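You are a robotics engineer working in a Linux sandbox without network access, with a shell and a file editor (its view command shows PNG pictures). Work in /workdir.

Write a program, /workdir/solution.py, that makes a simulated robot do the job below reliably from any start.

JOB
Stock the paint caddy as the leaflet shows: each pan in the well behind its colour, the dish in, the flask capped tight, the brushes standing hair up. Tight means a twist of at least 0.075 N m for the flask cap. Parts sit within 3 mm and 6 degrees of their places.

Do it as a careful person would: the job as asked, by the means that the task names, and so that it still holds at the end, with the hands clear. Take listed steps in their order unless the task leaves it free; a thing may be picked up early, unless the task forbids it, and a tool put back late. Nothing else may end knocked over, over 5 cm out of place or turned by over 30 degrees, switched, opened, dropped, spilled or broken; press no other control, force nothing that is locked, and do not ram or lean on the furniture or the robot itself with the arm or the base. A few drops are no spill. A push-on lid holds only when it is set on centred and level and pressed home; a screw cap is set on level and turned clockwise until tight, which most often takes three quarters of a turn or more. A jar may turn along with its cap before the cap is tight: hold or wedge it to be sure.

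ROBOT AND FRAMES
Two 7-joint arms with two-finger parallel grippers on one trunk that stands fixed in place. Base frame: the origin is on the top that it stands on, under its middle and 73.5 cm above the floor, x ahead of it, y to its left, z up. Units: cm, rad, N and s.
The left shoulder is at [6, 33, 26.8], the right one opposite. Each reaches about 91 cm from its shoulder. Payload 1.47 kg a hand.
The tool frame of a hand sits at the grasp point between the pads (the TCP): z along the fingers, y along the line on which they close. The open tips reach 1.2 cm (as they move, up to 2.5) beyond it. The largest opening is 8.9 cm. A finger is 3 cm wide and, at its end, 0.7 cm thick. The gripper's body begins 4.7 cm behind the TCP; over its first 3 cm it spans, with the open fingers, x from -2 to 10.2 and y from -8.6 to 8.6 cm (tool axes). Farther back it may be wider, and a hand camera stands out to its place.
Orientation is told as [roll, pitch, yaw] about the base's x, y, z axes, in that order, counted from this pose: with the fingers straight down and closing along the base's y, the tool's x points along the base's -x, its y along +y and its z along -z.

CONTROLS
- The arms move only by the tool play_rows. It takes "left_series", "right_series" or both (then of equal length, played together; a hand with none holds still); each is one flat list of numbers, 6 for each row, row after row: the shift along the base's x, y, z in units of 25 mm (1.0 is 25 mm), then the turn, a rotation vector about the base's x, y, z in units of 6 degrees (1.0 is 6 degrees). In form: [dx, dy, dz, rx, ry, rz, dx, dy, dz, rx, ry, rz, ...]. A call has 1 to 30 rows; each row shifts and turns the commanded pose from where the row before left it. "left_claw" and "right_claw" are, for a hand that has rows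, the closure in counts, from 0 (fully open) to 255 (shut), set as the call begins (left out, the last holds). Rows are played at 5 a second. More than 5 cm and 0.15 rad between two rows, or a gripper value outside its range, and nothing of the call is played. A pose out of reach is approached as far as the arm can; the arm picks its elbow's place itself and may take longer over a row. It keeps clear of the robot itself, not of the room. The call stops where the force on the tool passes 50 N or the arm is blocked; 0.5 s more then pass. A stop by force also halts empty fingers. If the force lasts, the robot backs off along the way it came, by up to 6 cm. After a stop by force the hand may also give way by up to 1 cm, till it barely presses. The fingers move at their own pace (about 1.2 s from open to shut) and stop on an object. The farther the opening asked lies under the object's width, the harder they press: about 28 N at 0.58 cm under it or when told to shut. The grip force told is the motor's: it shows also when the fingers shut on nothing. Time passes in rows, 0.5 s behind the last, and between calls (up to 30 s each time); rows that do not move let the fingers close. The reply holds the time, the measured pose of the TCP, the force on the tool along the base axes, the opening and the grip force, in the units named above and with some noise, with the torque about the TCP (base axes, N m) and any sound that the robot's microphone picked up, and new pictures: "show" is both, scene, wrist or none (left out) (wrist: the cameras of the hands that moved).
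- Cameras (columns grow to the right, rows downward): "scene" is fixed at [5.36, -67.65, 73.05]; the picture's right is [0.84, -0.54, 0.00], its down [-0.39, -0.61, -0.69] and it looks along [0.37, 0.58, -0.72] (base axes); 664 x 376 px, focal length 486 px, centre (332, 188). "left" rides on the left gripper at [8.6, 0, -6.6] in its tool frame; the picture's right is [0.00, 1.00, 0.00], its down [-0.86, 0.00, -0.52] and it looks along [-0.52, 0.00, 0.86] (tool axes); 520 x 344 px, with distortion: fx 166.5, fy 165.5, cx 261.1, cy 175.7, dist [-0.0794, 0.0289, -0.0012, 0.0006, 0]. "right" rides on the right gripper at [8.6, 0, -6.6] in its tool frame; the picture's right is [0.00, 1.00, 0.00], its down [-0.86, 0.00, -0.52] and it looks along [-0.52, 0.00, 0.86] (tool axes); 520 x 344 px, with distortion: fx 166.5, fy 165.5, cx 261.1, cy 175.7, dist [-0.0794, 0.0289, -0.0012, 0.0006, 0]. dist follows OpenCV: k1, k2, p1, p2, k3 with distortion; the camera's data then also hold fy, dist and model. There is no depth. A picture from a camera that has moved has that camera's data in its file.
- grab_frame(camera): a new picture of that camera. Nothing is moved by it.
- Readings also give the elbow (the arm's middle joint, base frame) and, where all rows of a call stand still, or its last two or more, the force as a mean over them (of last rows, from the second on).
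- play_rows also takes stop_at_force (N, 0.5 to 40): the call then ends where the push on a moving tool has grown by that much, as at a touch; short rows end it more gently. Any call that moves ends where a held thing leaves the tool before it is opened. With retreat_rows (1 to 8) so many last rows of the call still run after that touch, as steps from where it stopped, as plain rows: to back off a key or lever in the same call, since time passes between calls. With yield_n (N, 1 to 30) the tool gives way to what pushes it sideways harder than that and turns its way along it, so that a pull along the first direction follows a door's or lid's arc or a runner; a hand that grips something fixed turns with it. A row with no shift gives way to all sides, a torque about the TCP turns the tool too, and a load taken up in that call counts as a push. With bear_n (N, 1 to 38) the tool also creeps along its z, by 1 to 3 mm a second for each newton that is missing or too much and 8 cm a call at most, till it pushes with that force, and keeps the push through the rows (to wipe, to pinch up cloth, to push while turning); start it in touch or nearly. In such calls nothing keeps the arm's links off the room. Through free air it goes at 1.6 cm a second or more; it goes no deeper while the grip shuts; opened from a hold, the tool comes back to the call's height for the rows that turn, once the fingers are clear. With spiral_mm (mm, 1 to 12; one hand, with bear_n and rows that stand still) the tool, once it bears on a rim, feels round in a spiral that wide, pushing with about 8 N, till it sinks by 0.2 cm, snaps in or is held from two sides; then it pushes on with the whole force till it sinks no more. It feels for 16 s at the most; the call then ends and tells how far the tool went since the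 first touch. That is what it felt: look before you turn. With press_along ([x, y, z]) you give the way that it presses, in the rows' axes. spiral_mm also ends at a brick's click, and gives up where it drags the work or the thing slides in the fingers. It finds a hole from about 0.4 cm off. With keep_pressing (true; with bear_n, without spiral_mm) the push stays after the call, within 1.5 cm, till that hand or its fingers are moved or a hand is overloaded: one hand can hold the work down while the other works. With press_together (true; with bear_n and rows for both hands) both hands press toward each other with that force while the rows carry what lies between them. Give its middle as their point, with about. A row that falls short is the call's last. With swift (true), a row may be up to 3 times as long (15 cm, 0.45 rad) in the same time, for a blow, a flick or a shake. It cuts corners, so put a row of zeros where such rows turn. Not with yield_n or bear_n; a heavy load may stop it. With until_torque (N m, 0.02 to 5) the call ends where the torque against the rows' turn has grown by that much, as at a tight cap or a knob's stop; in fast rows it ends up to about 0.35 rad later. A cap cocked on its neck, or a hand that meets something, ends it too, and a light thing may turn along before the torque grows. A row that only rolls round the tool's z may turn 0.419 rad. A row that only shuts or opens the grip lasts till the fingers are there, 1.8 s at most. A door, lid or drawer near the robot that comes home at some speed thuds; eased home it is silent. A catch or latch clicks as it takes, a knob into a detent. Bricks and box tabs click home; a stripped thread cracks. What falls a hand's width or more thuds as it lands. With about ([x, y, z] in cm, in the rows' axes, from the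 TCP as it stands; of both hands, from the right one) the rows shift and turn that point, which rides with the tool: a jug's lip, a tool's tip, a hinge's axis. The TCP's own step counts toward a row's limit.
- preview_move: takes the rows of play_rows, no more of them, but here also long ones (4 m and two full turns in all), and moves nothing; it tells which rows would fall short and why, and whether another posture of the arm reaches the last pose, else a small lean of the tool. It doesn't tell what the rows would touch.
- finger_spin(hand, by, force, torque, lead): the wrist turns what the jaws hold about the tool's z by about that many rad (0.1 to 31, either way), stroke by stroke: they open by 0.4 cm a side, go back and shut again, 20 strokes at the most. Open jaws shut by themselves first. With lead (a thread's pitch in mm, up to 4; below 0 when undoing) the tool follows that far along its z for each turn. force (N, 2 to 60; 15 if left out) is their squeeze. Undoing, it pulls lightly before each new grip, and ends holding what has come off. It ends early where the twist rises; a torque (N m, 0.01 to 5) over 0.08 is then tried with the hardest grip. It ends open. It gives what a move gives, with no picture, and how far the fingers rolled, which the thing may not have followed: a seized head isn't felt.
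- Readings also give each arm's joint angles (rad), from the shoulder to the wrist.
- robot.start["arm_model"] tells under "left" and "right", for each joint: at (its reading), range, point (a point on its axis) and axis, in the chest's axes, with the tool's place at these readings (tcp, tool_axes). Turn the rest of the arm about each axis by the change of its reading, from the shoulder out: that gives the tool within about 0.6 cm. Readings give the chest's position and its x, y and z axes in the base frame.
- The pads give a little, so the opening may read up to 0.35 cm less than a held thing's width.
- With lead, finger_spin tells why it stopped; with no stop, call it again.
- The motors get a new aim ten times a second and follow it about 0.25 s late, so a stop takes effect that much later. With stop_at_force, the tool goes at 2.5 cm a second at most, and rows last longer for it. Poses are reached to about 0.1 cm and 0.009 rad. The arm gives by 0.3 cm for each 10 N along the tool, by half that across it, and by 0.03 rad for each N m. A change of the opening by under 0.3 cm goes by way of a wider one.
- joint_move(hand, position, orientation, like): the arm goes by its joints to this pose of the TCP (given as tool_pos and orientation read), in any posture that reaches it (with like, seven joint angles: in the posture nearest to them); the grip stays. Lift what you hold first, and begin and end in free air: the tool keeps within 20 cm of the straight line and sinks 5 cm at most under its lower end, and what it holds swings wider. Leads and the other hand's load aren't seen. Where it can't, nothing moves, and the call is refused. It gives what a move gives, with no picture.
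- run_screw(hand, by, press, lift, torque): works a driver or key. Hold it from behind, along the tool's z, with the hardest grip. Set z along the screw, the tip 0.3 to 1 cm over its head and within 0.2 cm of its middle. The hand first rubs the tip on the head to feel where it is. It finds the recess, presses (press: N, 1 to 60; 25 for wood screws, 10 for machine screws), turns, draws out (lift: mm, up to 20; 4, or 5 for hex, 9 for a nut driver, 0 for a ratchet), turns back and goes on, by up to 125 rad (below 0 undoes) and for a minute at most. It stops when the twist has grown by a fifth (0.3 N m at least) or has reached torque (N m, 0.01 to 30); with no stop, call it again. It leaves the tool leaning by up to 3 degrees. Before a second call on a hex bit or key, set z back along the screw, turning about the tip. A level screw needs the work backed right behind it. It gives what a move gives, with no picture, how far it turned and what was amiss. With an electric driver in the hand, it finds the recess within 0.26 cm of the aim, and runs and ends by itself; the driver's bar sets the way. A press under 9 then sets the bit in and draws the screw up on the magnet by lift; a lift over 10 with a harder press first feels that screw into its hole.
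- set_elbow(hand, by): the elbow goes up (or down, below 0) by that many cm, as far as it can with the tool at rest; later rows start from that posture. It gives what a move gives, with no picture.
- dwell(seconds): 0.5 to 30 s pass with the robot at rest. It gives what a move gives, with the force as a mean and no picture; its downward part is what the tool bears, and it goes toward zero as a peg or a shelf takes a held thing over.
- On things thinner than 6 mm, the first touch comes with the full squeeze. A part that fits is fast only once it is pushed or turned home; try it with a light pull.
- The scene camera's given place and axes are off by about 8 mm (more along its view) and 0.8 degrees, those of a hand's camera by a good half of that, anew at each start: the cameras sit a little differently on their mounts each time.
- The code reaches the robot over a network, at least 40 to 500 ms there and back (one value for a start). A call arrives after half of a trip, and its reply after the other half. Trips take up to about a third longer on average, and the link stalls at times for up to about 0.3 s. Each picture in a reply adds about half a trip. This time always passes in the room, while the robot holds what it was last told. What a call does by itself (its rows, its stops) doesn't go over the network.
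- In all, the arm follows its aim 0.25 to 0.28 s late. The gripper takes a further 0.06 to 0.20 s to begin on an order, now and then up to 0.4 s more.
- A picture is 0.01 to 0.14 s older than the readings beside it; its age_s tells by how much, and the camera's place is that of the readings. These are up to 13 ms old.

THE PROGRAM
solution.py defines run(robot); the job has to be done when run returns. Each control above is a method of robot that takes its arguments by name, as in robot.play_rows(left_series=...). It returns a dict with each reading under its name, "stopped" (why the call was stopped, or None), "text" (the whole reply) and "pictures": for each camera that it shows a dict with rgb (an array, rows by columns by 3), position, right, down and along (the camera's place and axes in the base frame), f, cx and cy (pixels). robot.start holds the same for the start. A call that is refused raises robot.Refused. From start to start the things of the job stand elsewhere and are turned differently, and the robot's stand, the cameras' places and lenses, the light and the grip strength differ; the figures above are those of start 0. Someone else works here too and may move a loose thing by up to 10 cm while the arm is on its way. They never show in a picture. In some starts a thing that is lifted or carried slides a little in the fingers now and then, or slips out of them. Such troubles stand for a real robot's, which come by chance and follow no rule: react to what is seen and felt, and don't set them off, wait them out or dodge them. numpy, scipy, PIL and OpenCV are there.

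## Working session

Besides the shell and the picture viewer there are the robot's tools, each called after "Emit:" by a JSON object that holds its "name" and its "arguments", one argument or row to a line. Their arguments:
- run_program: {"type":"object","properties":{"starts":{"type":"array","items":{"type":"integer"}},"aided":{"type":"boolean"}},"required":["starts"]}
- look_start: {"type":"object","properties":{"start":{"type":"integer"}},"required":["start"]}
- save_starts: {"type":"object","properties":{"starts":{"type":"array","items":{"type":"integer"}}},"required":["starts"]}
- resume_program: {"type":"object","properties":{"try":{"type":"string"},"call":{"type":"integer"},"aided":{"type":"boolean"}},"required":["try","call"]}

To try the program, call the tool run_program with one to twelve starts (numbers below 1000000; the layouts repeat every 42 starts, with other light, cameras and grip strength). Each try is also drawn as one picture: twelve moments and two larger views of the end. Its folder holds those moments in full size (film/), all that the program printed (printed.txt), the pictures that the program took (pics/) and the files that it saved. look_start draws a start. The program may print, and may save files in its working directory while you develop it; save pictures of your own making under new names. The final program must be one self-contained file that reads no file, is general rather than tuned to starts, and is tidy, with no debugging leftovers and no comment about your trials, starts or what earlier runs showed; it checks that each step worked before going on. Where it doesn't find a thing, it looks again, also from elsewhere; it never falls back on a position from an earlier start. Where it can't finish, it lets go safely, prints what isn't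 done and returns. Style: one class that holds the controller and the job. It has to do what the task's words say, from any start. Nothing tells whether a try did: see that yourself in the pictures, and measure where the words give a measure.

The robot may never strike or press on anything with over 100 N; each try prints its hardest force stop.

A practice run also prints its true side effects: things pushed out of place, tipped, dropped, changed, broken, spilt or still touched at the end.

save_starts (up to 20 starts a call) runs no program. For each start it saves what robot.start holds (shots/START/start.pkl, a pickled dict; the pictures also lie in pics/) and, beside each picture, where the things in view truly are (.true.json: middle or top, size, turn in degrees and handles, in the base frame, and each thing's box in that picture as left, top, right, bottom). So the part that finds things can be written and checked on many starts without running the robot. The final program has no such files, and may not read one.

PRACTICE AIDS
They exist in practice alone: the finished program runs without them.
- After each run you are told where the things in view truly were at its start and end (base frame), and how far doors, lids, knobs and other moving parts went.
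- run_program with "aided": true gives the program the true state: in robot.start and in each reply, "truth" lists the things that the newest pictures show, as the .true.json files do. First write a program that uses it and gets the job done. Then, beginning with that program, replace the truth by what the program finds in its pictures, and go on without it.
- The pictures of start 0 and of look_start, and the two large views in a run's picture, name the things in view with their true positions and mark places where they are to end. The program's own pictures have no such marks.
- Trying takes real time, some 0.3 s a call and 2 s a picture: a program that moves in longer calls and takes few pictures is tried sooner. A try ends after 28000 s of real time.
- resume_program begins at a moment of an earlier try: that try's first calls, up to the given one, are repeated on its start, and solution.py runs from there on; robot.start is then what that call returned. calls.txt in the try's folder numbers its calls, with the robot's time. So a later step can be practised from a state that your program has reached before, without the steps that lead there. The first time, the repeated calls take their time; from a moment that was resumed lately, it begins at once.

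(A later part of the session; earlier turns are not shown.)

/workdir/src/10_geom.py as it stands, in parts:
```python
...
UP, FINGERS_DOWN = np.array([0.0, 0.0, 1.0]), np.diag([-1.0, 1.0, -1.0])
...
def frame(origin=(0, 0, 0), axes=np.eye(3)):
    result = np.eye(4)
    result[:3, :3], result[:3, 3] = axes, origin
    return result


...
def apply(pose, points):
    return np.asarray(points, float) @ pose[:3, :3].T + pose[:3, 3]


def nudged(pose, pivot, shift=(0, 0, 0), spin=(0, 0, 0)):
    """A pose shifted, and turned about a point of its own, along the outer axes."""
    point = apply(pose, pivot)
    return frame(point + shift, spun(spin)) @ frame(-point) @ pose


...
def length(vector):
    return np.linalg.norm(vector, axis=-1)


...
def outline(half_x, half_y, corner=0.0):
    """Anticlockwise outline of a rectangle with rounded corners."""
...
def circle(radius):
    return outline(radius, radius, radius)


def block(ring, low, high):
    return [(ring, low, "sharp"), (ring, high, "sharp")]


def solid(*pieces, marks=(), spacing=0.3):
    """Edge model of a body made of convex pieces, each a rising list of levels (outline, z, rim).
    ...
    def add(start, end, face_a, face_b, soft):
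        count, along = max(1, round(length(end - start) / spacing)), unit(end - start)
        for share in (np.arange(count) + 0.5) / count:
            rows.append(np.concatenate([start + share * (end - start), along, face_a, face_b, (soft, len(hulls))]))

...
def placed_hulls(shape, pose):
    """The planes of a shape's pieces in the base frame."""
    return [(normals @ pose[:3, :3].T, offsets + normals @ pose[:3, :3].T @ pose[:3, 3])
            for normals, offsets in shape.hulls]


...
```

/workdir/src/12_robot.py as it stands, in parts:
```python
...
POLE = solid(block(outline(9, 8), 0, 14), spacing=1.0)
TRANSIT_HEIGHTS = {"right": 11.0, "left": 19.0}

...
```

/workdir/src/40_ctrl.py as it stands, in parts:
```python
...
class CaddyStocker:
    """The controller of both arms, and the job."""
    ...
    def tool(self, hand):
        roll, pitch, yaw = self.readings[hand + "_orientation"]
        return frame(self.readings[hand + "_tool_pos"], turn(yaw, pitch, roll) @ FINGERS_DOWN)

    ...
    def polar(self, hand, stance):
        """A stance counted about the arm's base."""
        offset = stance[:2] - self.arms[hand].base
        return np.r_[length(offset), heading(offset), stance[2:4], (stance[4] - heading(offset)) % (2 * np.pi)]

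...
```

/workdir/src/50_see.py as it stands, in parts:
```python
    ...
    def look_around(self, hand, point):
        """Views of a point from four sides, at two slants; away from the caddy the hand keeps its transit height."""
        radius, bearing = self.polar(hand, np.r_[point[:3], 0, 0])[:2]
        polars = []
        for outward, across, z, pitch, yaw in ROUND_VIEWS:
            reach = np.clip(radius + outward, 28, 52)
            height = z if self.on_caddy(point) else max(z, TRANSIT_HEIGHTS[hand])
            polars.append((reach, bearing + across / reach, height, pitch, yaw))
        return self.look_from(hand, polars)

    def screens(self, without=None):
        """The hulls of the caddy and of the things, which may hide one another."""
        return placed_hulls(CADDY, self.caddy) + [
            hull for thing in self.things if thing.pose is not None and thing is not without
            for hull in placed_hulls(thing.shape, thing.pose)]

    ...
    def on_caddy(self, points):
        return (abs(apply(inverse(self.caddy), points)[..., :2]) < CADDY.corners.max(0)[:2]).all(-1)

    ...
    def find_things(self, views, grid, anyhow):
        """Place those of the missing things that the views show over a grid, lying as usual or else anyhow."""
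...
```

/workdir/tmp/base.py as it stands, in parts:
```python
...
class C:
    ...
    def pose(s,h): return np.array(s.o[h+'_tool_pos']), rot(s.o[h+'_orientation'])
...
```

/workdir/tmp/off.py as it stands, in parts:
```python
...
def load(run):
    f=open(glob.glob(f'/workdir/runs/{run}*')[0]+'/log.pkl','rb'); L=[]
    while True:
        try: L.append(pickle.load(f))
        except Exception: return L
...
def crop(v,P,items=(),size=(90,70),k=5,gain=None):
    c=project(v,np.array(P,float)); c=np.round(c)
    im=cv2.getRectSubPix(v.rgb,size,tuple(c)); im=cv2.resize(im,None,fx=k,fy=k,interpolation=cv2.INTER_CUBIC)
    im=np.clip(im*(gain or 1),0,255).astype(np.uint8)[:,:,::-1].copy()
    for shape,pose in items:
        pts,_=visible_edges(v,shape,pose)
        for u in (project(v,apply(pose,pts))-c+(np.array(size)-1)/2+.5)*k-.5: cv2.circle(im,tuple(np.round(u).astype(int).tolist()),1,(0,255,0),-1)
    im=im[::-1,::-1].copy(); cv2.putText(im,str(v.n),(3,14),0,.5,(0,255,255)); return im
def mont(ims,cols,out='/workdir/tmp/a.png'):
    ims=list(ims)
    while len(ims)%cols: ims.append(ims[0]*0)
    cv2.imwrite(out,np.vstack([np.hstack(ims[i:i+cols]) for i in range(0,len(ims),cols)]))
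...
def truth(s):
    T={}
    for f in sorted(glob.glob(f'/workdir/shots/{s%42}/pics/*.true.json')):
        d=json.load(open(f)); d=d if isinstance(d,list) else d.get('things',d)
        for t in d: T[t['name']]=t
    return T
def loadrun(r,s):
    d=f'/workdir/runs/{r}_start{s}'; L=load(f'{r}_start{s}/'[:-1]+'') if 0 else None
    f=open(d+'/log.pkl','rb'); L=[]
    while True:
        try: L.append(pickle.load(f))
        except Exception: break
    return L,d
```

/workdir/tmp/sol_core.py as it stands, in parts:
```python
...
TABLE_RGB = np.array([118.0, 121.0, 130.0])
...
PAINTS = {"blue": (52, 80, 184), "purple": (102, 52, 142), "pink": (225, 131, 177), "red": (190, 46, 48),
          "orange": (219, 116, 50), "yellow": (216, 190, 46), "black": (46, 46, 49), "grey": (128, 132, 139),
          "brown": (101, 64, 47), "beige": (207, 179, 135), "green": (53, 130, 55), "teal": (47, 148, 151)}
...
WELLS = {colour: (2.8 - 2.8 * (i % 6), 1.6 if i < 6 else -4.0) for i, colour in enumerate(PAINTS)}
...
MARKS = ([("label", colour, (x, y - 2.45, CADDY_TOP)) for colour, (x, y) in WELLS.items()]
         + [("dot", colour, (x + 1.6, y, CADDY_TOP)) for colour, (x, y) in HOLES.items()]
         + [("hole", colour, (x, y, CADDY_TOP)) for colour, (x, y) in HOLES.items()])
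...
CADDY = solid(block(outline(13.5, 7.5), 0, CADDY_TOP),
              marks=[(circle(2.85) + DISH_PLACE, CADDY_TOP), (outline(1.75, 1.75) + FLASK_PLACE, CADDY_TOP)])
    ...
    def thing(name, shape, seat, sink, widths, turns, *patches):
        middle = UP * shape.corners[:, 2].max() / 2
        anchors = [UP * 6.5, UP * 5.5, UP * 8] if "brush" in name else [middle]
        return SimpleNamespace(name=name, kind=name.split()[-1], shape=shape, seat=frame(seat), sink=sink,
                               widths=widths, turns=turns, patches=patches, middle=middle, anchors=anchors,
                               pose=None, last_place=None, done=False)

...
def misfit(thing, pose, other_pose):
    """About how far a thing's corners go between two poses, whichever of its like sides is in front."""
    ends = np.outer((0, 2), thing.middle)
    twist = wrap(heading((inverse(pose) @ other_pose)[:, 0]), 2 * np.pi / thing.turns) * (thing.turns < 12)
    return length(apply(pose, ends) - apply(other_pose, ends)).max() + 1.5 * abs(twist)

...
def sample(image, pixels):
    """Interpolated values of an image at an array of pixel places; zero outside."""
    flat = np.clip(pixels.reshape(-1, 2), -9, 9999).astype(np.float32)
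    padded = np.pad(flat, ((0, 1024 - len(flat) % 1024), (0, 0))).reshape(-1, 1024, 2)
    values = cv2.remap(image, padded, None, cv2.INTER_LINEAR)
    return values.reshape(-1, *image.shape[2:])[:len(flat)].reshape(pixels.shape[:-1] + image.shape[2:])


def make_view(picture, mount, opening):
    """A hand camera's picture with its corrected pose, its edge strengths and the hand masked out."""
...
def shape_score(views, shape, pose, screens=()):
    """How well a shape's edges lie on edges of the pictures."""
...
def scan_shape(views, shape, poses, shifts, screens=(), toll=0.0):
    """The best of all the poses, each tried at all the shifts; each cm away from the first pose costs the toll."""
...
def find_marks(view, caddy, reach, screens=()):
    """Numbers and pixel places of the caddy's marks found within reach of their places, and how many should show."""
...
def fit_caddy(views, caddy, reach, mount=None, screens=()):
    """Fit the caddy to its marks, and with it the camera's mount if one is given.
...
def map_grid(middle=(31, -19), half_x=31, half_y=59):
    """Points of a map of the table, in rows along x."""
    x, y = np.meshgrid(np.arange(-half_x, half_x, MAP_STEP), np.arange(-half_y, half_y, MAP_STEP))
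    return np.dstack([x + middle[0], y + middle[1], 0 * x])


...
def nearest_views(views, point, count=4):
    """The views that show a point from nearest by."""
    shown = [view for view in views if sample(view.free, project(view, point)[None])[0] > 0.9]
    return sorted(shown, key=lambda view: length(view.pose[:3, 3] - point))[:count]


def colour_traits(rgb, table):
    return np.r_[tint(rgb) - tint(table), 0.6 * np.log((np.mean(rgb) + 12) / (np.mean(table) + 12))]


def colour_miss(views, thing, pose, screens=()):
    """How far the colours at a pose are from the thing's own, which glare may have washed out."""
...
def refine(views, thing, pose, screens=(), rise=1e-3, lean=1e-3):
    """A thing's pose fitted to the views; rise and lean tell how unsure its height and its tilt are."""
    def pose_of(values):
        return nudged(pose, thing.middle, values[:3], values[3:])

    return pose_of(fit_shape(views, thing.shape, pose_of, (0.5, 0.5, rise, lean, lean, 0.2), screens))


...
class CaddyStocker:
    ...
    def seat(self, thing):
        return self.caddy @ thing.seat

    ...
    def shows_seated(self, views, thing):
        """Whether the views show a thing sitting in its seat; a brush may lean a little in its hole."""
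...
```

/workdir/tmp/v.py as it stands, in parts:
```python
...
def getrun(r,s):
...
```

```bash
cd /workdir
python3 - <<'E'
def sub(f,a,b):
    s=open(f).read(); assert s.count(a)==1,(f,a,s.count(a)); open(f,'w').write(s.replace(a,b))
f='src/50_see.py'
sub(f,'''        """Views of a point from four sides, at two slants; away from the caddy the hand keeps its transit height."""
        radius, bearing = self.polar(hand, np.r_[point[:3], 0, 0])[:2]
        polars = []
''','''        """Views of a point from four sides, at two slants, from above whatever may stand there."""
        radius, bearing = self.polar(hand, np.r_[point[:3], 0, 0])[:2]
        lowest, polars = 0 if self.on_caddy(point) else TRANSIT_HEIGHTS[hand], []
        if any(thing.kind == "brush" and thing.done for thing in self.things):
            lowest = ABOVE_BRUSHES
''')
sub(f,'''            height = z if self.on_caddy(point) else max(z, TRANSIT_HEIGHTS[hand])
            polars.append((reach, bearing + across / reach, height, pitch, yaw))
''','''            polars.append((reach, bearing + across / reach, max(z, lowest), pitch, yaw))
''')
sub('src/12_robot.py','''TRANSIT_HEIGHTS = {"right": 11.0, "left": 19.0}''','''TRANSIT_HEIGHTS, ABOVE_BRUSHES = {"right": 11.0, "left": 19.0}, 21.0''')
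E
./build.sh; cd tmp
cat > r1.py <<'E'
"regression of the first survey + phantom statistics"
from v import *
import time, sol_core as S
def setup(r,s):
    L,E,V,m=getrun(r,s)
    class R: start=L[0][2]
    c=CaddyStocker(R); e=[e for e in E if e[1]=='things'][0]; c.leaflets=e[3]; c.caddy=[e for e in E if e[1]=='calib'][1][3]
    return c,L,E,V,e
if __name__=='__main__':
  for a in sys.argv[1:]:
    r,s=a.split('_'); c,L,E,V,e=setup(r,s); vs=[v for v in V if v.n<=e[0]]
    t0=time.time(); c.find_things(vs,map_grid(),False); dt=time.time()-t0
    d={t.name:(None if t.pose is None or e[2][t.name] is None else misfit(t,t.pose,e[2][t.name])) for t in c.things}
    sc=[]
    for t in c.things:
        if t.pose is not None:
            near=nearest_views(vs,t.last_place); sc.append((round(shape_score(near,t.shape,t.pose,c.screens(t))-.7*colour_miss(near,t,t.pose,c.screens(t)),2),t.name))
    print(a,'%.0fs'%dt,'diff',{k:v for k,v in d.items() if v is None or v>.15},'worst',sorted(sc)[:4],flush=True)
E
python3 r1.py 016_43 016_47 016_54 016_57 016_67 016_74 > o1.txt 2>&1 & python3 r1.py 015_0 015_12 015_19 015_23 015_5 015_7 > o2.txt 2>&1; wait; cat o1.txt o2.txt
```

```text
016_43 44s diff {'black brush': np.float64(0.15106176717442016)} worst [(np.float64(0.38), 'green pan'), (np.float64(0.38), 'teal pan'), (np.float64(0.39), 'brown pan'), (np.float64(0.4), 'purple pan')]
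015_0 42s diff {'blue brush': np.float64(0.24583977616397243), 'red brush': np.float64(0.2134598822010634)} worst [(np.float64(0.35), 'purple pan'), (np.float64(0.36), 'brown pan'), (np.float64(0.36), 'green pan'), (np.float64(0.39), 'black brush')]
015_12 199s diff {'red pan': np.float64(0.20107902725266322), 'black brush': np.float64(0.16038665298945515)} worst [(np.float64(0.32), 'grey pan'), (np.float64(0.36), 'brown pan'), (np.float64(0.37), 'blue pan'), (np.float64(0.37), 'pink pan')]
015_19 32s diff {'black brush': np.float64(0.1807819963392881), 'blue brush': np.float64(0.25896926834668915), 'red brush': np.float64(0.25066158628473645)} worst [(np.float64(0.32), 'green pan'), (np.float64(0.35), 'brown pan'), (np.float64(0.35), 'purple pan'), (np.float64(0.35), 'teal pan')]
015_23 29s diff {'blue brush': np.float64(0.23415010233366246), 'red brush': np.float64(0.399729123461987)} worst [(np.float64(0.29), 'purple pan'), (np.float64(0.3), 'brown pan'), (np.float64(0.32), 'red pan'), (np.float64(0.34), 'green pan')]
015_5 30s diff {'blue brush': np.float64(0.16578491674648554), 'red brush': np.float64(0.21660911950154418)} worst [(np.float64(0.32), 'grey pan'), (np.float64(0.33), 'red pan'), (np.float64(0.35), 'black brush'), (np.float64(0.35), 'blue pan')]
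015_7 28s diff {'black brush': np.float64(0.23489003752201756), 'blue brush': np.float64(0.3312855164910761), 'red brush': np.float64(0.2233308409493347)} worst [(np.float64(0.35), 'brown pan'), (np.float64(0.35), 'green pan'), (np.float64(0.35), 'grey pan'), (np.float64(0.35), 'purple pan')]
```

```bash
cd /workdir/tmp
cat >> off.py <<'E'
class LazyViews(list):
    pass
def view_at(L,i,mounts):
    rd=next(o for n,k,o in L[i::-1] if 'left_tool_pos' in o); n,k,o=L[i]; h=k['camera']
    v=make_view(o['pictures'][h],mounts[h],rd[h+'_gripper_width']); v.hand=h; v.n=i; v.truth=o.get('truth'); v.w=rd[h+'_gripper_width']; return v
def light(r,s):
    L,d=loadrun(r,s); E=[]; f=open(d+'/ev.pkl','rb')
    while True:
        try: E.append(pickle.load(f))
        except Exception: break
    m={'left':np.zeros(6),'right':np.zeros(6)}
    for e in E:
        if e[1]=='calib': m[e[2]]=e[4]
    return L,E,m,[i for i,x in enumerate(L) if x[0]=='grab_frame']
E
cat > r1.py <<'E'
"regression of the first survey"
from v import *
import time, sol_core as S
def setup(r,s):
    L,E,m,G=light(r,s)
    class R: start=L[0][2]
    c=CaddyStocker(R); e=[e for e in E if e[1]=='things'][0]; c.leaflets=e[3]; c.caddy=[e for e in E if e[1]=='calib'][1][3]
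    return c,L,E,m,G,e
if __name__=='__main__':
  for a in sys.argv[1:]:
    r,s=a.split('_'); c,L,E,m,G,e=setup(r,s); vs=[view_at(L,i,m) for i in G if i<=e[0]]
    t0=time.time(); c.find_things(vs,map_grid(),False); dt=time.time()-t0
    d={t.name:(None if t.pose is None or e[2][t.name] is None else round(misfit(t,t.pose,e[2][t.name]),2)) for t in c.things}
    sc=[]
    for t in c.things:
        if t.pose is not None:
            near=nearest_views(vs,t.last_place); sc.append((round(float(shape_score(near,t.shape,t.pose,c.screens(t))-.7*colour_miss(near,t,t.pose,c.screens(t))),2),t.name))
    print(a,'%.0fs'%dt,'diff',{k:v and float(v) for k,v in d.items() if v is None or v>.15},'worst',sorted(sc)[:4],flush=True)
    T=[v for k,v in truth(int(s)).items() if 'brush' in k]; t=c.things[-1]
    if T: print('   red brush err new',(t.last_place-T[0]['centre'])@t.pose[:3,:3],'old',(apply(e[2][t.name],t.middle)-T[0]['centre'])@t.pose[:3,:3])
E
python3 -m cProfile -s cumtime r1.py 015_23 | head -40; python3 r1.py 016_47 016_54 016_57 > o1.txt 2>&1 & python3 r1.py 016_67 016_74 015_7 > o2.txt 2>&1; wait; cat o1.txt o2.txt
```

```text
015_23 28s diff {'blue brush': 0.23, 'red brush': 0.4} worst [(0.29, 'purple pan'), (0.3, 'brown pan'), (0.32, 'red pan'), (0.34, 'green pan')]
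   red brush err new [-0.115 -0.112  0.016] old [ 0.011  0.037 -0.197]
         5566353 function calls (5550135 primitive calls) in 30.627 seconds

   Ordered by: cumulative time

   ncalls  tottime  percall  cumtime  percall filename:lineno(function)
    512/1    0.005    0.000   30.628   30.628 {built-in method builtins.exec}
        1    0.001    0.001   30.628   30.628 r1.py:1(<module>)
        1    1.441    1.441   28.354   28.354 sol_core.py:1093(find_things)
        7    0.006    0.001   24.479    3.497 sol_core.py:767(identify)
      161    0.026    0.000   13.859    0.086 sol_core.py:751(rough_poses)
        7    3.290    0.470   11.205    1.601 sol_core.py:633(edge_maps)
     8635    0.781    0.000    6.890    0.001 sol_core.py:434(in_sight)
   490254    6.611    0.000    6.611    0.000 {method 'reduce' of 'numpy.ufunc' objects}
   201399    4.155    0.000    6.252    0.000 sol_core.py:187(hidden_by)
      131    0.001    0.000    5.702    0.044 sol_core.py:712(refine)
     2993    0.158    0.000    5.702    0.002 sol_core.py:443(visible_edges)
      131    0.288    0.002    5.695    0.043 sol_core.py:485(fit_shape)
      743    0.068    0.000    3.991    0.005 sol_core.py:697(colour_miss)
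    10633    0.624    0.000    3.902    0.000 sol_core.py:74(unit)
    15194    0.021    0.000    3.312    0.000 sol_core.py:70(length)
    15194    0.270    0.000    3.288    0.000 _linalg.py:2623(norm)
    35823    2.593    0.000    3.192    0.000 sol_core.py:377(project)
      218    1.399    0.006    2.314    0.011 sol_core.py:182(outside)
    10206    0.002    0.000    2.001    0.000 {built-in method builtins.min}
      528    0.001    0.000    1.999    0.004 sol_core.py:776(<genexpr>)
     3133    1.242    0.000    1.963    0.001 sol_core.py:426(edge_strength)
     1161    0.217    0.000    1.834    0.002 sol_core.py:455(edge_match)
        7    0.207    0.030    1.797    0.257 sol_core.py:650(outline_peaks)
       71    0.003    0.000    1.722    0.024 __init__.py:1(<module>)
      255    1.484    0.006    1.531    0.006 {built-in method builtins.sum}
     9390    0.086    0.000    1.406    0.000 sol_core.py:390(sample)
      149    0.004    0.000    1.296    0.009 sol_core.py:461(shape_score)
       20    0.001    0.000    1.051    0.053 off.py:58(view_at)
       20    0.135    0.007    1.050    0.053 sol_core.py:398(make_view)
   211770    0.084    0.000    1.044    0.000 {method 'min' of 'numpy.ndarray' objects}
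   201839    0.078    0.000    1.019    0.000 {method 'max' of 'numpy.ndarray' objects}
   211770    0.049    0.000    0.960    0.000 _methods.py:45(_amin)
   201839    0.047    0.000    0.941    0.000 _methods.py:41(_amax)
016_47 40s diff {} worst [(0.37, 'red brush'), (0.37, 'red pan'), (0.38, 'grey pan'), (0.39, 'black brush')]
   red brush err new [-0.039 -0.084  0.041] old [-0.039 -0.084  0.041]
016_54 41s diff {} worst [(0.35, 'blue pan'), (0.36, 'brown pan'), (0.37, 'red pan'), (0.38, 'green pan')]
   red brush err new [-0.002  0.042  0.104] old [-0.007  0.063  0.105]
016_57 39s diff {} worst [(0.32, 'purple pan'), (0.34, 'brown pan'), (0.34, 'green pan'), (0.34, 'grey pan')]
   red brush err new [-0.079  0.031  0.08 ] old [-0.082  0.027  0.079]
016_67 40s diff {} worst [(0.35, 'green pan'), (0.36, 'purple pan'), (0.37, 'teal pan'), (0.38, 'brown pan')]
   red brush err new [-0.135 -0.067 -0.02 ] old [-0.109 -0.023 -0.037]
016_74 38s diff {} worst [(0.37, 'purple pan'), (0.38, 'grey pan'), (0.39, 'brown pan'), (0.39, 'red brush')]
   red brush err new [ 0.026 -0.058  0.035] old [ 0.023 -0.061  0.037]
015_7 36s diff {'black brush': 0.23, 'blue brush': 0.33, 'red brush': 0.22} worst [(0.35, 'brown pan'), (0.35, 'green pan'), (0.35, 'grey pan'), (0.35, 'purple pan')]
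   red brush err new [ 0.041 -0.021  0.075] old [ 0.066  0.006 -0.143]
```

```bash
cd /workdir/tmp
cat > r2.py <<'E'
"track_caddy shares, true and aliased; seat checks, true and empty"
from r1 import *
for a in sys.argv[1:]:
    r,s=a.split('_'); c,L,E,m,G,e=setup(r,s); T={t.name:t for t in c.things}; hold=None
    for i,ev in enumerate(E):
        if ev[1]=='hold' and not ev[5]: hold=ev
        if ev[1]=='placed' and E[i+1][1]=='state':
            _,_,cad,leaf,st=E[i+1]; c.caddy=cad; t=T[ev[2]]
            for k,(p,d,lp) in st.items(): T[k].pose=p; T[k].done=d; T[k].last_place=None if p is None else apply(p,T[k].middle)
            t.pose=None; v=view_at(L,hold[0],m); sc=[*c.screens(),*placed_hulls(t.shape,v.tool@hold[4])]
            true=fit_caddy([v],cad,.4,screens=sc)[2:]; al=[]
            for dx,dy in ((2.8,0),(-2.8,0),(5.6,0),(0,5.6),(0,-5.6),(6,0)):
                c.caddy=cad@frame((dx,dy,0)); sc2=[*placed_hulls(CADDY,c.caddy),*sc[1:]]
                g=fit_caddy([v],c.caddy,1.2,screens=sc2)[2:]; al.append((round(g[0]/max(g[1],1),2),g))
            c.caddy=cad; t.pose=c.seat(t); v2=view_at(L,ev[0],m); after=fit_caddy([v2],cad,.4,screens=c.screens())[2:]
            ok=c.shows_seated([v2],t); scr=c.screens(t); p=refine([v2],t,t.pose,scr,rise=.15,lean=.05)
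            emp=[u.name for u in c.things if not u.done and u is not t and c.shows_seated([v2],u)]
            print(s,t.name,'hover',true,'alias',max(al)[1],'after',after,'seated',ok,'%.2f %.2f miss %.2f'%(shape_score([v2],t.shape,p,scr),misfit(t,p,t.pose),colour_miss([v2],t,p,scr)),'FALSE+' if emp else '',*emp,flush=True)
E
python3 r2.py 016_47 016_57 > o1.txt 2>&1 & python3 r2.py 016_67 016_74 > o2.txt 2>&1; wait; cat o1.txt o2.txt
```

```text
47 blue pan hover (11, 14) alias (3, 15) after (13, 16) seated True 0.59 0.14 miss 0.17 
47 pink pan hover (11, 12) alias (4, 11) after (15, 17) seated True 0.50 0.13 miss 0.16 FALSE+ black pan
47 red pan hover (12, 13) alias (4, 11) after (14, 16) seated True 0.56 0.09 miss 0.18 FALSE+ grey pan
47 orange pan hover (7, 8) alias (1, 4) after (8, 10) seated True 0.53 0.13 miss 0.34 
47 yellow pan hover (6, 8) alias (1, 5) after (8, 12) seated True 0.54 0.13 miss 0.19 FALSE+ beige pan
47 black pan hover (14, 14) alias (3, 12) after (15, 16) seated True 0.71 0.13 miss 0.04 FALSE+ grey pan brown pan beige pan
47 grey pan hover (7, 9) alias (2, 9) after (12, 16) seated True 0.60 0.20 miss 0.02 FALSE+ brown pan beige pan
47 brown pan hover (6, 6) alias (1, 4) after (8, 8) seated True 0.64 0.17 miss 0.15 FALSE+ beige pan
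47 beige pan hover (9, 9) alias (2, 12) after (12, 12) seated True 0.62 0.11 miss 0.29 
47 green pan hover (8, 11) alias (2, 5) after (13, 16) seated True 0.60 0.09 miss 0.13 FALSE+ dish
47 teal pan hover (7, 8) alias (2, 6) after (11, 14) seated True 0.61 0.11 miss 0.13 FALSE+ dish
47 dish hover (4, 4) alias (2, 8) after (6, 6) seated True 0.51 0.04 miss 0.10 
47 flask hover (7, 7) alias (2, 6) after (7, 7) seated True 0.48 0.06 miss 0.42 
47 cap hover (6, 6) alias (2, 4) after (15, 17) seated True 0.61 0.16 miss 0.31 
47 black brush hover (3, 7) alias (1, 5) after (4, 10) seated True 0.61 0.16 miss 0.23 
47 blue brush hover (3, 7) alias (2, 6) after (1, 8) seated True 0.12 0.15 miss 0.58 
47 red brush hover (3, 5) alias (1, 6) after (0, 2) seated True 0.13 0.19 miss 0.40 
57 blue pan hover (11, 11) alias (3, 10) after (12, 12) seated True 0.54 0.08 miss 0.30 
57 purple pan hover (13, 14) alias (4, 13) after (14, 15) seated True 0.51 0.05 miss 0.22 
57 pink pan hover (12, 14) alias (4, 11) after (13, 14) seated True 0.44 0.16 miss 0.20 FALSE+ black pan
57 red pan hover (8, 9) alias (2, 7) after (9, 10) seated True 0.50 0.16 miss 0.27 
57 yellow pan hover (3, 4) alias (2, 4) after (5, 7) seated True 0.45 0.12 miss 0.26 
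57 black pan hover (13, 13) alias (3, 12) after (15, 15) seated True 0.59 0.07 miss 0.05 FALSE+ brown pan beige pan
57 grey pan hover (9, 13) alias (3, 13) after (12, 13) seated True 0.54 0.07 miss 0.17 FALSE+ brown pan
57 brown pan hover (11, 12) alias (2, 6) after (13, 14) seated True 0.48 0.10 miss 0.27 FALSE+ orange pan beige pan
57 beige pan hover (9, 9) alias (2, 4) after (11, 12) seated True 0.47 0.15 miss 0.28 
57 green pan hover (6, 6) alias (1, 4) after (8, 9) seated True 0.51 0.10 miss 0.22 
57 teal pan hover (5, 5) alias (2, 4) after (7, 8) seated True 0.55 0.10 miss 0.31 
57 dish hover (5, 8) alias (1, 4) after (7, 8) seated True 0.61 0.11 miss 0.07 
57 flask hover (6, 8) alias (1, 4) after (6, 8) seated True 0.41 0.07 miss 0.29 
57 cap hover (4, 10) alias (2, 4) after (5, 5) seated True 0.56 0.10 miss 0.42 
57 black brush hover (3, 4) alias (2, 6) after (1, 7) seated True 0.63 0.95 miss 0.17 FALSE+ blue brush
57 blue brush hover (2, 5) alias (1, 6) after (2, 9) seated True 0.61 0.94 miss 0.31 FALSE+ red brush
57 red brush hover (2, 4) alias (1, 2) after (2, 4) seated True 0.57 0.30 miss 0.27 
67 blue pan hover (15, 16) alias (5, 14) after (15, 16) seated True 0.58 0.12 miss 0.17 FALSE+ pink pan black pan grey pan brown pan beige pan
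67 purple pan hover (11, 13) alias (4, 13) after (13, 15) seated True 0.50 0.07 miss 0.24 
67 pink pan hover (12, 13) alias (4, 9) after (12, 14) seated True 0.57 0.08 miss 0.24 
67 red pan hover (8, 10) alias (1, 3) after (8, 9) seated True 0.49 0.09 miss 0.29 
67 orange pan hover (6, 7) alias (1, 3) after (6, 8) seated True 0.49 0.10 miss 0.30 
67 yellow pan hover (2, 3) alias (1, 2) after (3, 5) seated True 0.52 0.12 miss 0.30 
67 black pan hover (10, 12) alias (2, 10) after (13, 15) seated True 0.51 0.09 miss 0.06 FALSE+ brown pan beige pan
67 grey pan hover (10, 12) alias (3, 11) after (13, 14) seated True 0.45 0.07 miss 0.18 FALSE+ brown pan
67 brown pan hover (11, 12) alias (2, 6) after (12, 14) seated True 0.55 0.09 miss 0.24 FALSE+ beige pan
67 beige pan hover (9, 12) alias (2, 8) after (13, 15) seated True 0.45 0.13 miss 0.13 
67 green pan hover (6, 6) alias (1, 3) after (8, 9) seated True 0.49 0.18 miss 0.26 
67 teal pan hover (6, 7) alias (2, 6) after (7, 8) seated True 0.55 0.17 miss 0.23 FALSE+ dish
67 dish hover (7, 7) alias (1, 3) after (7, 8) seated True 0.54 0.10 miss 0.06 
67 flask hover (6, 6) alias (2, 6) after (6, 6) seated True 0.43 0.22 miss 0.34 
67 cap hover (6, 10) alias (2, 4) after (5, 5) seated True 0.61 0.17 miss 0.29 
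67 black brush hover (2, 4) alias (1, 3) after (3, 8) seated True 0.63 1.22 miss 0.18 FALSE+ blue brush
67 blue brush hover (2, 5) alias (1, 7) after (3, 9) seated True 0.65 0.93 miss 0.33 FALSE+ red brush
67 red brush hover (4, 4) alias (1, 2) after (0, 6) seated True 0.62 0.20 miss 0.25 
74 purple pan hover (10, 12) alias (4, 13) after (11, 13) seated True 0.54 0.14 miss 0.20 FALSE+ pink pan
74 pink pan hover (12, 13) alias (5, 11) after (14, 16) seated True 0.50 0.09 miss 0.23 
74 red pan hover (8, 9) alias (3, 7) after (9, 10) seated True 0.48 0.15 miss 0.21 
74 orange pan hover (9, 10) alias (2, 5) after (11, 14) seated True 0.56 0.09 miss 0.20 FALSE+ brown pan
74 yellow pan hover (3, 4) alias (2, 4) after (4, 6) seated True 0.58 0.08 miss 0.25 
74 black pan hover (8, 10) alias (2, 11) after (10, 12) seated True 0.59 0.07 miss 0.07 FALSE+ grey pan brown pan beige pan
74 grey pan hover (10, 12) alias (3, 9) after (10, 12) seated True 0.52 0.09 miss 0.19 FALSE+ brown pan
74 brown pan hover (10, 12) alias (3, 9) after (10, 13) seated True 0.54 0.15 miss 0.21 FALSE+ beige pan
74 beige pan hover (9, 13) alias (2, 9) after (14, 16) seated True 0.44 0.12 miss 0.21 
74 green pan hover (5, 6) alias (1, 4) after (9, 9) seated True 0.57 0.13 miss 0.22 
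74 teal pan hover (4, 4) alias (2, 6) after (8, 9) seated True 0.54 0.11 miss 0.29 
74 dish hover (1, 3) alias (1, 6) after (2, 4) seated True 0.38 0.06 miss 0.25 
74 flask hover (6, 6) alias (2, 6) after (6, 6) seated True 0.46 0.21 miss 0.51 
74 cap hover (6, 9) alias (2, 5) after (7, 8) seated True 0.59 0.13 miss 0.38 
74 black brush hover (2, 4) alias (1, 6) after (2, 9) seated True 0.60 0.18 miss 0.22 FALSE+ blue brush
74 blue brush hover (2, 5) alias (1, 6) after (1, 7) seated True 0.61 0.96 miss 0.34 
74 red brush hover (6, 7) alias (3, 7) after (7, 8) seated True 0.60 0.58 miss 0.26 
```

```bash
cd /workdir/tmp
cat > r3.py <<'E'
"seat checks on empty seats; colour of the marks"
from r1 import *
def merit(c,vs,u):
    scr=c.screens(u); seat=c.seat(u)
    if u.kind=='brush':
        leans=np.linspace(-0.08,0.08,17); p=scan_shape(vs,u.shape,[seat]+[nudged(seat,UP,spin=(x,y,0)) for x in leans for y in leans],np.zeros((1,3)),scr)
    else: p=refine(vs,u,seat,scr,rise=.15,lean=.05)
    return '%s %.2f/%.2f/%.2f'%(u.name.replace(' pan',''),shape_score(vs,u.shape,p,scr),colour_miss(vs,u,p,scr),misfit(u,p,seat))
for a in sys.argv[1:]:
    r,s=a.split('_'); c,L,E,m,G,e=setup(r,s); T={t.name:t for t in c.things}; hold=None
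    for k in (4,8):
        vs=[view_at(L,i,m) for i in G[k+4:k+8]]; print(s,'4 views:',[merit(c,vs,u) for u in c.things if c.shows_seated(vs,u)])
    out=[]
    for i,ev in enumerate(E):
        if ev[1]=='placed' and E[i+1][1]=='state':
            _,_,cad,leaf,st=E[i+1]; c.caddy=cad; t=T[ev[2]]
            for k,(p,d,lp) in st.items(): T[k].pose=p; T[k].done=d; T[k].last_place=None if p is None else apply(p,T[k].middle)
            t.pose=c.seat(t); v2=view_at(L,ev[0],m)
            out+=[merit(c,[v2],u) for u in c.things if not u.done and u is not t and c.shows_seated([v2],u)]
    print(s,'1 view',out,flush=True)
E
python3 r3.py 016_47 016_57 > o1.txt 2>&1 & python3 r3.py 016_67 016_74 > o2.txt 2>&1; wait; cat o1.txt o2.txt
```

```text
47 4 views: ['pink 0.32/0.53/0.19']
47 4 views: ['orange 0.36/0.54/0.38']
47 1 view ['black 0.40/0.59/0.22', 'grey 0.47/0.58/0.29', 'beige 0.40/0.25/0.31', 'grey 0.38/0.41/0.09', 'brown 0.37/0.25/0.20', 'beige 0.41/0.17/0.24', 'brown 0.57/0.25/0.10', 'beige 0.59/0.43/0.23', 'beige 0.43/0.50/0.10', 'dish 0.30/0.50/0.29', 'dish 0.32/0.36/0.04']
57 4 views: ['pink 0.31/0.44/0.24', 'black 0.35/0.54/0.24', 'grey 0.36/0.49/0.26', 'brown 0.33/0.21/0.28', 'beige 0.39/0.13/0.25']
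57 4 views: ['pink 0.36/0.48/0.22', 'black 0.35/0.48/0.24', 'grey 0.37/0.46/0.23', 'brown 0.37/0.19/0.23', 'beige 0.36/0.19/0.26', 'dish 0.33/0.43/0.19']
57 1 view ['black 0.34/0.60/0.19', 'brown 0.30/0.11/0.12', 'beige 0.51/0.17/0.16', 'brown 0.38/0.38/0.19', 'orange 0.32/0.59/0.27', 'beige 0.30/0.49/0.24', 'blue brush 0.51/0.59/0.96', 'red brush 0.49/0.34/0.64']
67 4 views: ['pink 0.31/0.44/0.11', 'black 0.42/0.55/0.26', 'grey 0.35/0.47/0.25', 'brown 0.31/0.20/0.21', 'beige 0.31/0.12/0.20']
67 4 views: ['pink 0.36/0.49/0.18', 'black 0.38/0.48/0.23', 'brown 0.38/0.17/0.23', 'beige 0.37/0.19/0.27', 'dish 0.35/0.45/0.24']
67 1 view ['pink 0.59/0.40/0.13', 'black 0.36/0.55/0.29', 'grey 0.38/0.45/0.19', 'brown 0.33/0.27/0.17', 'beige 0.38/0.11/0.20', 'brown 0.31/0.13/0.13', 'beige 0.60/0.15/0.13', 'brown 0.35/0.27/0.12', 'beige 0.31/0.44/0.24', 'dish 0.32/0.53/0.35', 'blue brush 0.50/0.58/1.21', 'red brush 0.45/0.32/0.76']
74 4 views: ['black 0.34/0.49/0.25', 'grey 0.32/0.48/0.20', 'beige 0.35/0.14/0.26']
74 4 views: ['pink 0.37/0.48/0.20', 'orange 0.33/0.56/0.25', 'black 0.38/0.46/0.19', 'grey 0.33/0.48/0.22', 'brown 0.34/0.16/0.22', 'beige 0.35/0.19/0.27', 'dish 0.36/0.43/0.28']
74 1 view ['pink 0.39/0.51/0.32', 'brown 0.41/0.10/0.24', 'grey 0.39/0.58/0.31', 'brown 0.50/0.17/0.18', 'beige 0.70/0.16/0.20', 'brown 0.41/0.11/0.35', 'beige 0.38/0.28/0.30', 'blue brush 0.45/0.54/1.01']
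```

```bash
cd /workdir/tmp
cat > r4.py <<'E'
from r1 import *
c,L,E,m,G,e=setup('016','67'); vs=[view_at(L,i,m) for i in G[4:12]]
def S(ring,places,z=2.8): 
    sh=solid(block(ring,-.01,0)); return np.mean([shape_score(vs,sh,c.caddy@frame((*p,z))) for p in places])
W=list(WELLS.values())[::2]
print([(x,round(S(outline(x,1.7),W),2)) for x in np.arange(1.0,1.3,.05).round(2).tolist()])
print([(y,round(S(outline(1.12,y),W),2)) for y in np.arange(1.55,1.9,.05).round(2).tolist()])
mont([crop(v,c.caddy[:3,3]+2.8*UP,[],size=(200,130),k=3) for v in vs[:4]],2)
E
python3 r4.py
```

```text
[(1.0, np.float64(0.54)), (1.05, np.float64(0.59)), (1.1, np.float64(0.59)), (1.15, np.float64(0.53)), (1.2, np.float64(0.43)), (1.25, np.float64(0.32)), (1.3, np.float64(0.26))]
[(1.55, np.float64(0.44)), (1.6, np.float64(0.5)), (1.65, np.float64(0.55)), (1.7, np.float64(0.57)), (1.75, np.float64(0.56)), (1.8, np.float64(0.51)), (1.85, np.float64(0.44))]
```

View /workdir/tmp/a.png

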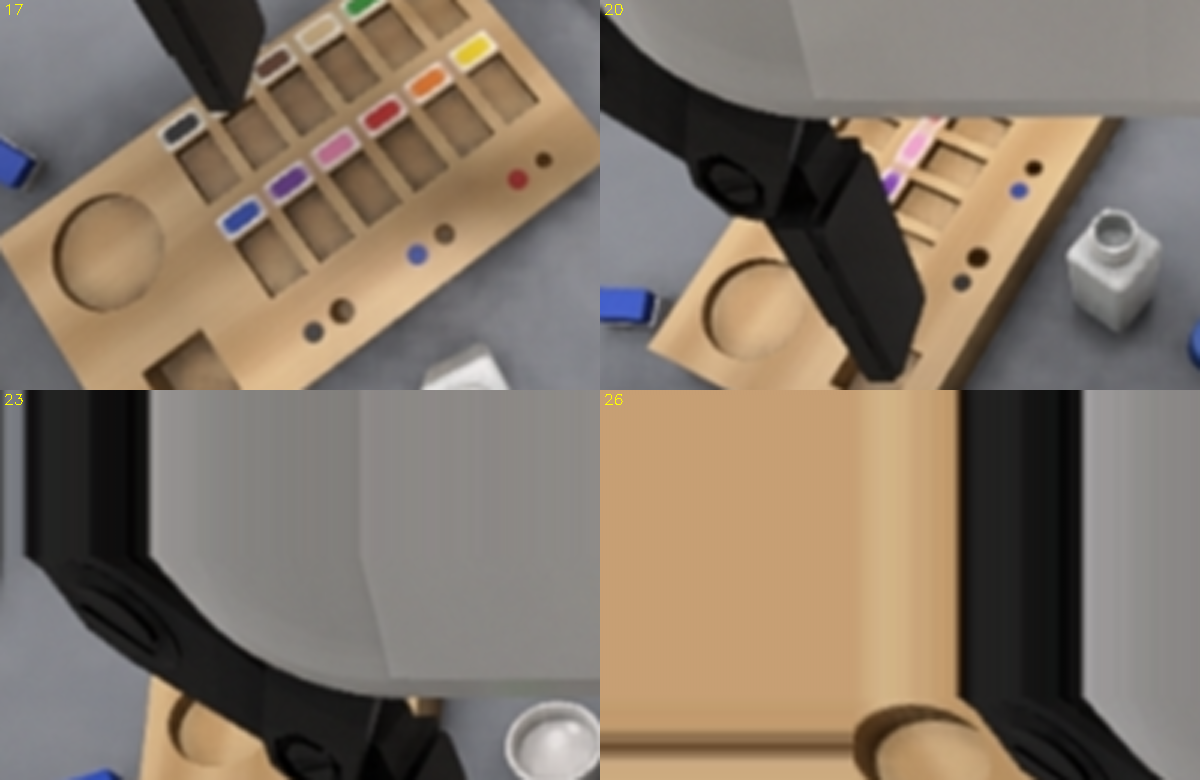

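```bash
cd /workdir/tmp
cat > r5.py <<'E'
from r1 import *
RIM={'pan':outline(1.08,1.7),'dish':circle(2.85),'flask':outline(1.75,1.75)}
RIM={k:solid(block(v,-.01,0)) for k,v in RIM.items()}
def merit(c,vs,u):
    scr=c.screens(u); seat=c.seat(u); p=refine(vs,u,seat,scr,rise=.15,lean=.05)
    rim=shape_score(vs,RIM[u.kind],seat@frame(UP*(u.sink+.03)),scr)
    return round(shape_score(vs,u.shape,p,scr)-rim,2)
for a in sys.argv[1:]:
    r,s=a.split('_'); c,L,E,m,G,e=setup(r,s); T={t.name:t for t in c.things}; hold=None
    for k in (4,8):
        vs=[view_at(L,i,m) for i in G[k+4:k+8]]; print(s,'4 views empty:',[merit(c,vs,u) for u in c.things if u.kind in RIM])
    out=[]; tr=[]
    for i,ev in enumerate(E):
        if ev[1]=='placed' and E[i+1][1]=='state':
            _,_,cad,leaf,st=E[i+1]; c.caddy=cad; t=T[ev[2]]
            for k,(p,d,lp) in st.items(): T[k].pose=p; T[k].done=d; T[k].last_place=None if p is None else apply(p,T[k].middle)
            t.pose=c.seat(t); v2=view_at(L,ev[0],m)
            out+=[merit(c,[v2],u) for u in c.things if u.kind in RIM and not u.done and u is not t and c.shows_seated([v2],u)]
            if t.kind in RIM: tr.append(merit(c,[v2],t))
    print(s,'1 view empty',out,'\n   true',tr,flush=True)
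E
cat > r6.py <<'E'
"colour of matched marks: right and wrong"
from r1 import *
names=list(PAINTS)
for a in sys.argv[1:]:
    r,s=a.split('_'); c,L,E,m,G,e=setup(r,s); good=[]; bad=[]
    for i in G[8:16]+G[20:70:3]:
        v=view_at(L,i,m); nums,px,_=find_marks(v,c.caddy,.4)
        for n,p in zip(nums,px):
            kind,col,_=MARKS[n]
            if kind=='hole': continue
            seen=colour_traits(sample(v.rgb,p[None])[0],v.table)
            ms={k:length(seen-[colour_traits(np.add(PAINTS[k],g),TABLE_RGB+g/2) for g in (-15,0,15,35)]).min() for k in names}
            good.append((round(float(ms[col]),2),kind,col,min(ms,key=ms.get)))
    print(s,len(good),'wrong nearest',sum(g[2]!=g[3] for g in good),[g for g in good if g[2]!=g[3]][:12],'max',sorted(good)[-3:])
E
python3 r5.py 016_47 016_57 016_67 016_74 > o1.txt 2>&1 & python3 r6.py 016_47 016_57 016_67 016_74 015_0 015_5 015_12 015_19 > o2.txt 2>&1; wait; cat o1.txt o2.txt
```

```text
47 4 views empty: [-0.3, -0.26, -0.25, -0.34, -0.4, -0.36, -0.28, -0.32, -0.28, -0.32, -0.37, -0.43, -0.31, -0.68]
47 4 views empty: [-0.4, -0.38, -0.39, -0.41, -0.26, -0.24, -0.34, -0.29, -0.3, -0.27, -0.29, -0.19, -0.28, -0.37]
47 1 view empty [-0.03, -0.04, -0.09, -0.24, -0.27, -0.24, -0.07, 0.06, -0.14, -0.11, -0.11] 
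   true [0.09, 0.11, 0.18, 0.29, 0.14, -0.01, 0.33, 0.05, 0.12, 0.15, 0.13, 0.21, 0.25]
57 4 views empty: [-0.3, -0.29, -0.29, -0.25, -0.22, -0.19, -0.21, -0.21, -0.22, -0.18, -0.31, -0.32, -0.32, -0.61]
57 4 views empty: [-0.27, -0.23, -0.28, -0.27, -0.36, -0.47, -0.28, -0.24, -0.23, -0.25, -0.3, -0.48, -0.22, -0.64]
57 1 view empty [-0.08, -0.38, -0.17, -0.17, -0.27, -0.27] 
   true [0.13, 0.13, 0.1, 0.28, 0.13, 0.27, 0.13, 0.2, 0.21, 0.21, 0.16, 0.23, 0.14]
67 4 views empty: [-0.28, -0.29, -0.3, -0.3, -0.22, -0.43, -0.16, -0.2, -0.27, -0.25, -0.19, -0.18, -0.33, -0.65]
67 4 views empty: [-0.28, -0.2, -0.28, -0.28, -0.33, -0.36, -0.24, -0.33, -0.22, -0.23, -0.27, -0.35, -0.21, -0.66]
67 1 view empty [-0.14, -0.2, -0.23, -0.28, -0.26, -0.39, -0.14, -0.31, -0.28, -0.12] 
   true [0.07, 0.11, 0.24, 0.14, 0.1, 0.17, 0.08, 0.02, 0.28, 0.07, 0.12, 0.19, 0.29, 0.18]
74 4 views empty: [-0.26, -0.32, -0.33, -0.31, -0.22, -0.23, -0.22, -0.26, -0.29, -0.22, -0.22, -0.3, -0.32, -0.57]
74 4 views empty: [-0.34, -0.32, -0.28, -0.33, -0.3, -0.3, -0.22, -0.26, -0.24, -0.23, -0.23, -0.29, -0.18, -0.63]
74 1 view empty [-0.25, -0.13, -0.25, -0.15, 0.01, -0.21, -0.26] 
   true [0.06, 0.16, 0.14, 0.28, 0.16, 0.14, 0.19, 0.07, 0.05, 0.12, 0.05, 0.02, 0.24]
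47 164 wrong nearest 3 [(0.39, 'dot', 'black', 'brown'), (0.36, 'label', 'green', 'grey'), (0.51, 'dot', 'red', 'brown')] max [(0.39, 'dot', 'black', 'brown'), (0.46, 'dot', 'red', 'red'), (0.51, 'dot', 'red', 'brown')]
57 170 wrong nearest 6 [(0.55, 'dot', 'black', 'brown'), (0.36, 'label', 'green', 'grey'), (0.55, 'dot', 'black', 'brown'), (0.4, 'dot', 'black', 'brown'), (0.29, 'dot', 'red', 'orange'), (0.44, 'dot', 'black', 'brown')] max [(0.44, 'dot', 'black', 'brown'), (0.55, 'dot', 'black', 'brown'), (0.55, 'dot', 'black', 'brown')]
67 163 wrong nearest 5 [(0.32, 'label', 'orange', 'beige'), (0.44, 'label', 'yellow', 'beige'), (0.32, 'label', 'orange', 'beige'), (0.45, 'label', 'yellow', 'beige'), (0.49, 'dot', 'black', 'brown')] max [(0.44, 'label', 'yellow', 'beige'), (0.45, 'label', 'yellow', 'beige'), (0.49, 'dot', 'black', 'brown')]
74 158 wrong nearest 8 [(0.55, 'label', 'orange', 'beige'), (0.81, 'label', 'yellow', 'beige'), (0.16, 'label', 'grey', 'black'), (0.42, 'label', 'yellow', 'beige'), (0.65, 'label', 'red', 'brown'), (0.45, 'label', 'blue', 'grey'), (0.36, 'label', 'yellow', 'beige'), (0.39, 'label', 'orange', 'beige')] max [(0.55, 'label', 'orange', 'beige'), (0.65, 'label', 'red', 'brown'), (0.81, 'label', 'yellow', 'beige')]
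0 117 wrong nearest 1 [(0.16, 'label', 'black', 'grey')] max [(0.3, 'dot', 'blue', 'blue'), (0.31, 'label', 'teal', 'teal'), (0.34, 'dot', 'blue', 'blue')]
5 181 wrong nearest 4 [(0.42, 'dot', 'black', 'brown'), (0.15, 'label', 'grey', 'black'), (0.33, 'dot', 'red', 'orange'), (0.35, 'dot', 'red', 'orange')] max [(0.37, 'dot', 'blue', 'blue'), (0.37, 'dot', 'blue', 'blue'), (0.42, 'dot', 'black', 'brown')]
12 115 wrong nearest 7 [(0.64, 'label', 'yellow', 'beige'), (0.16, 'label', 'grey', 'black'), (0.4, 'dot', 'red', 'brown'), (0.35, 'label', 'orange', 'beige'), (0.23, 'label', 'brown', 'beige'), (0.31, 'label', 'grey', 'black'), (0.54, 'dot', 'black', 'brown')] max [(0.5, 'dot', 'blue', 'blue'), (0.54, 'dot', 'black', 'brown'), (0.64, 'label', 'yellow', 'beige')]
19 138 wrong nearest 3 [(0.33, 'label', 'orange', 'beige'), (0.45, 'label', 'yellow', 'beige'), (0.4, 'label', 'yellow', 'beige')] max [(0.36, 'dot', 'red', 'red'), (0.4, 'label', 'yellow', 'beige'), (0.45, 'label', 'yellow', 'beige')]
```

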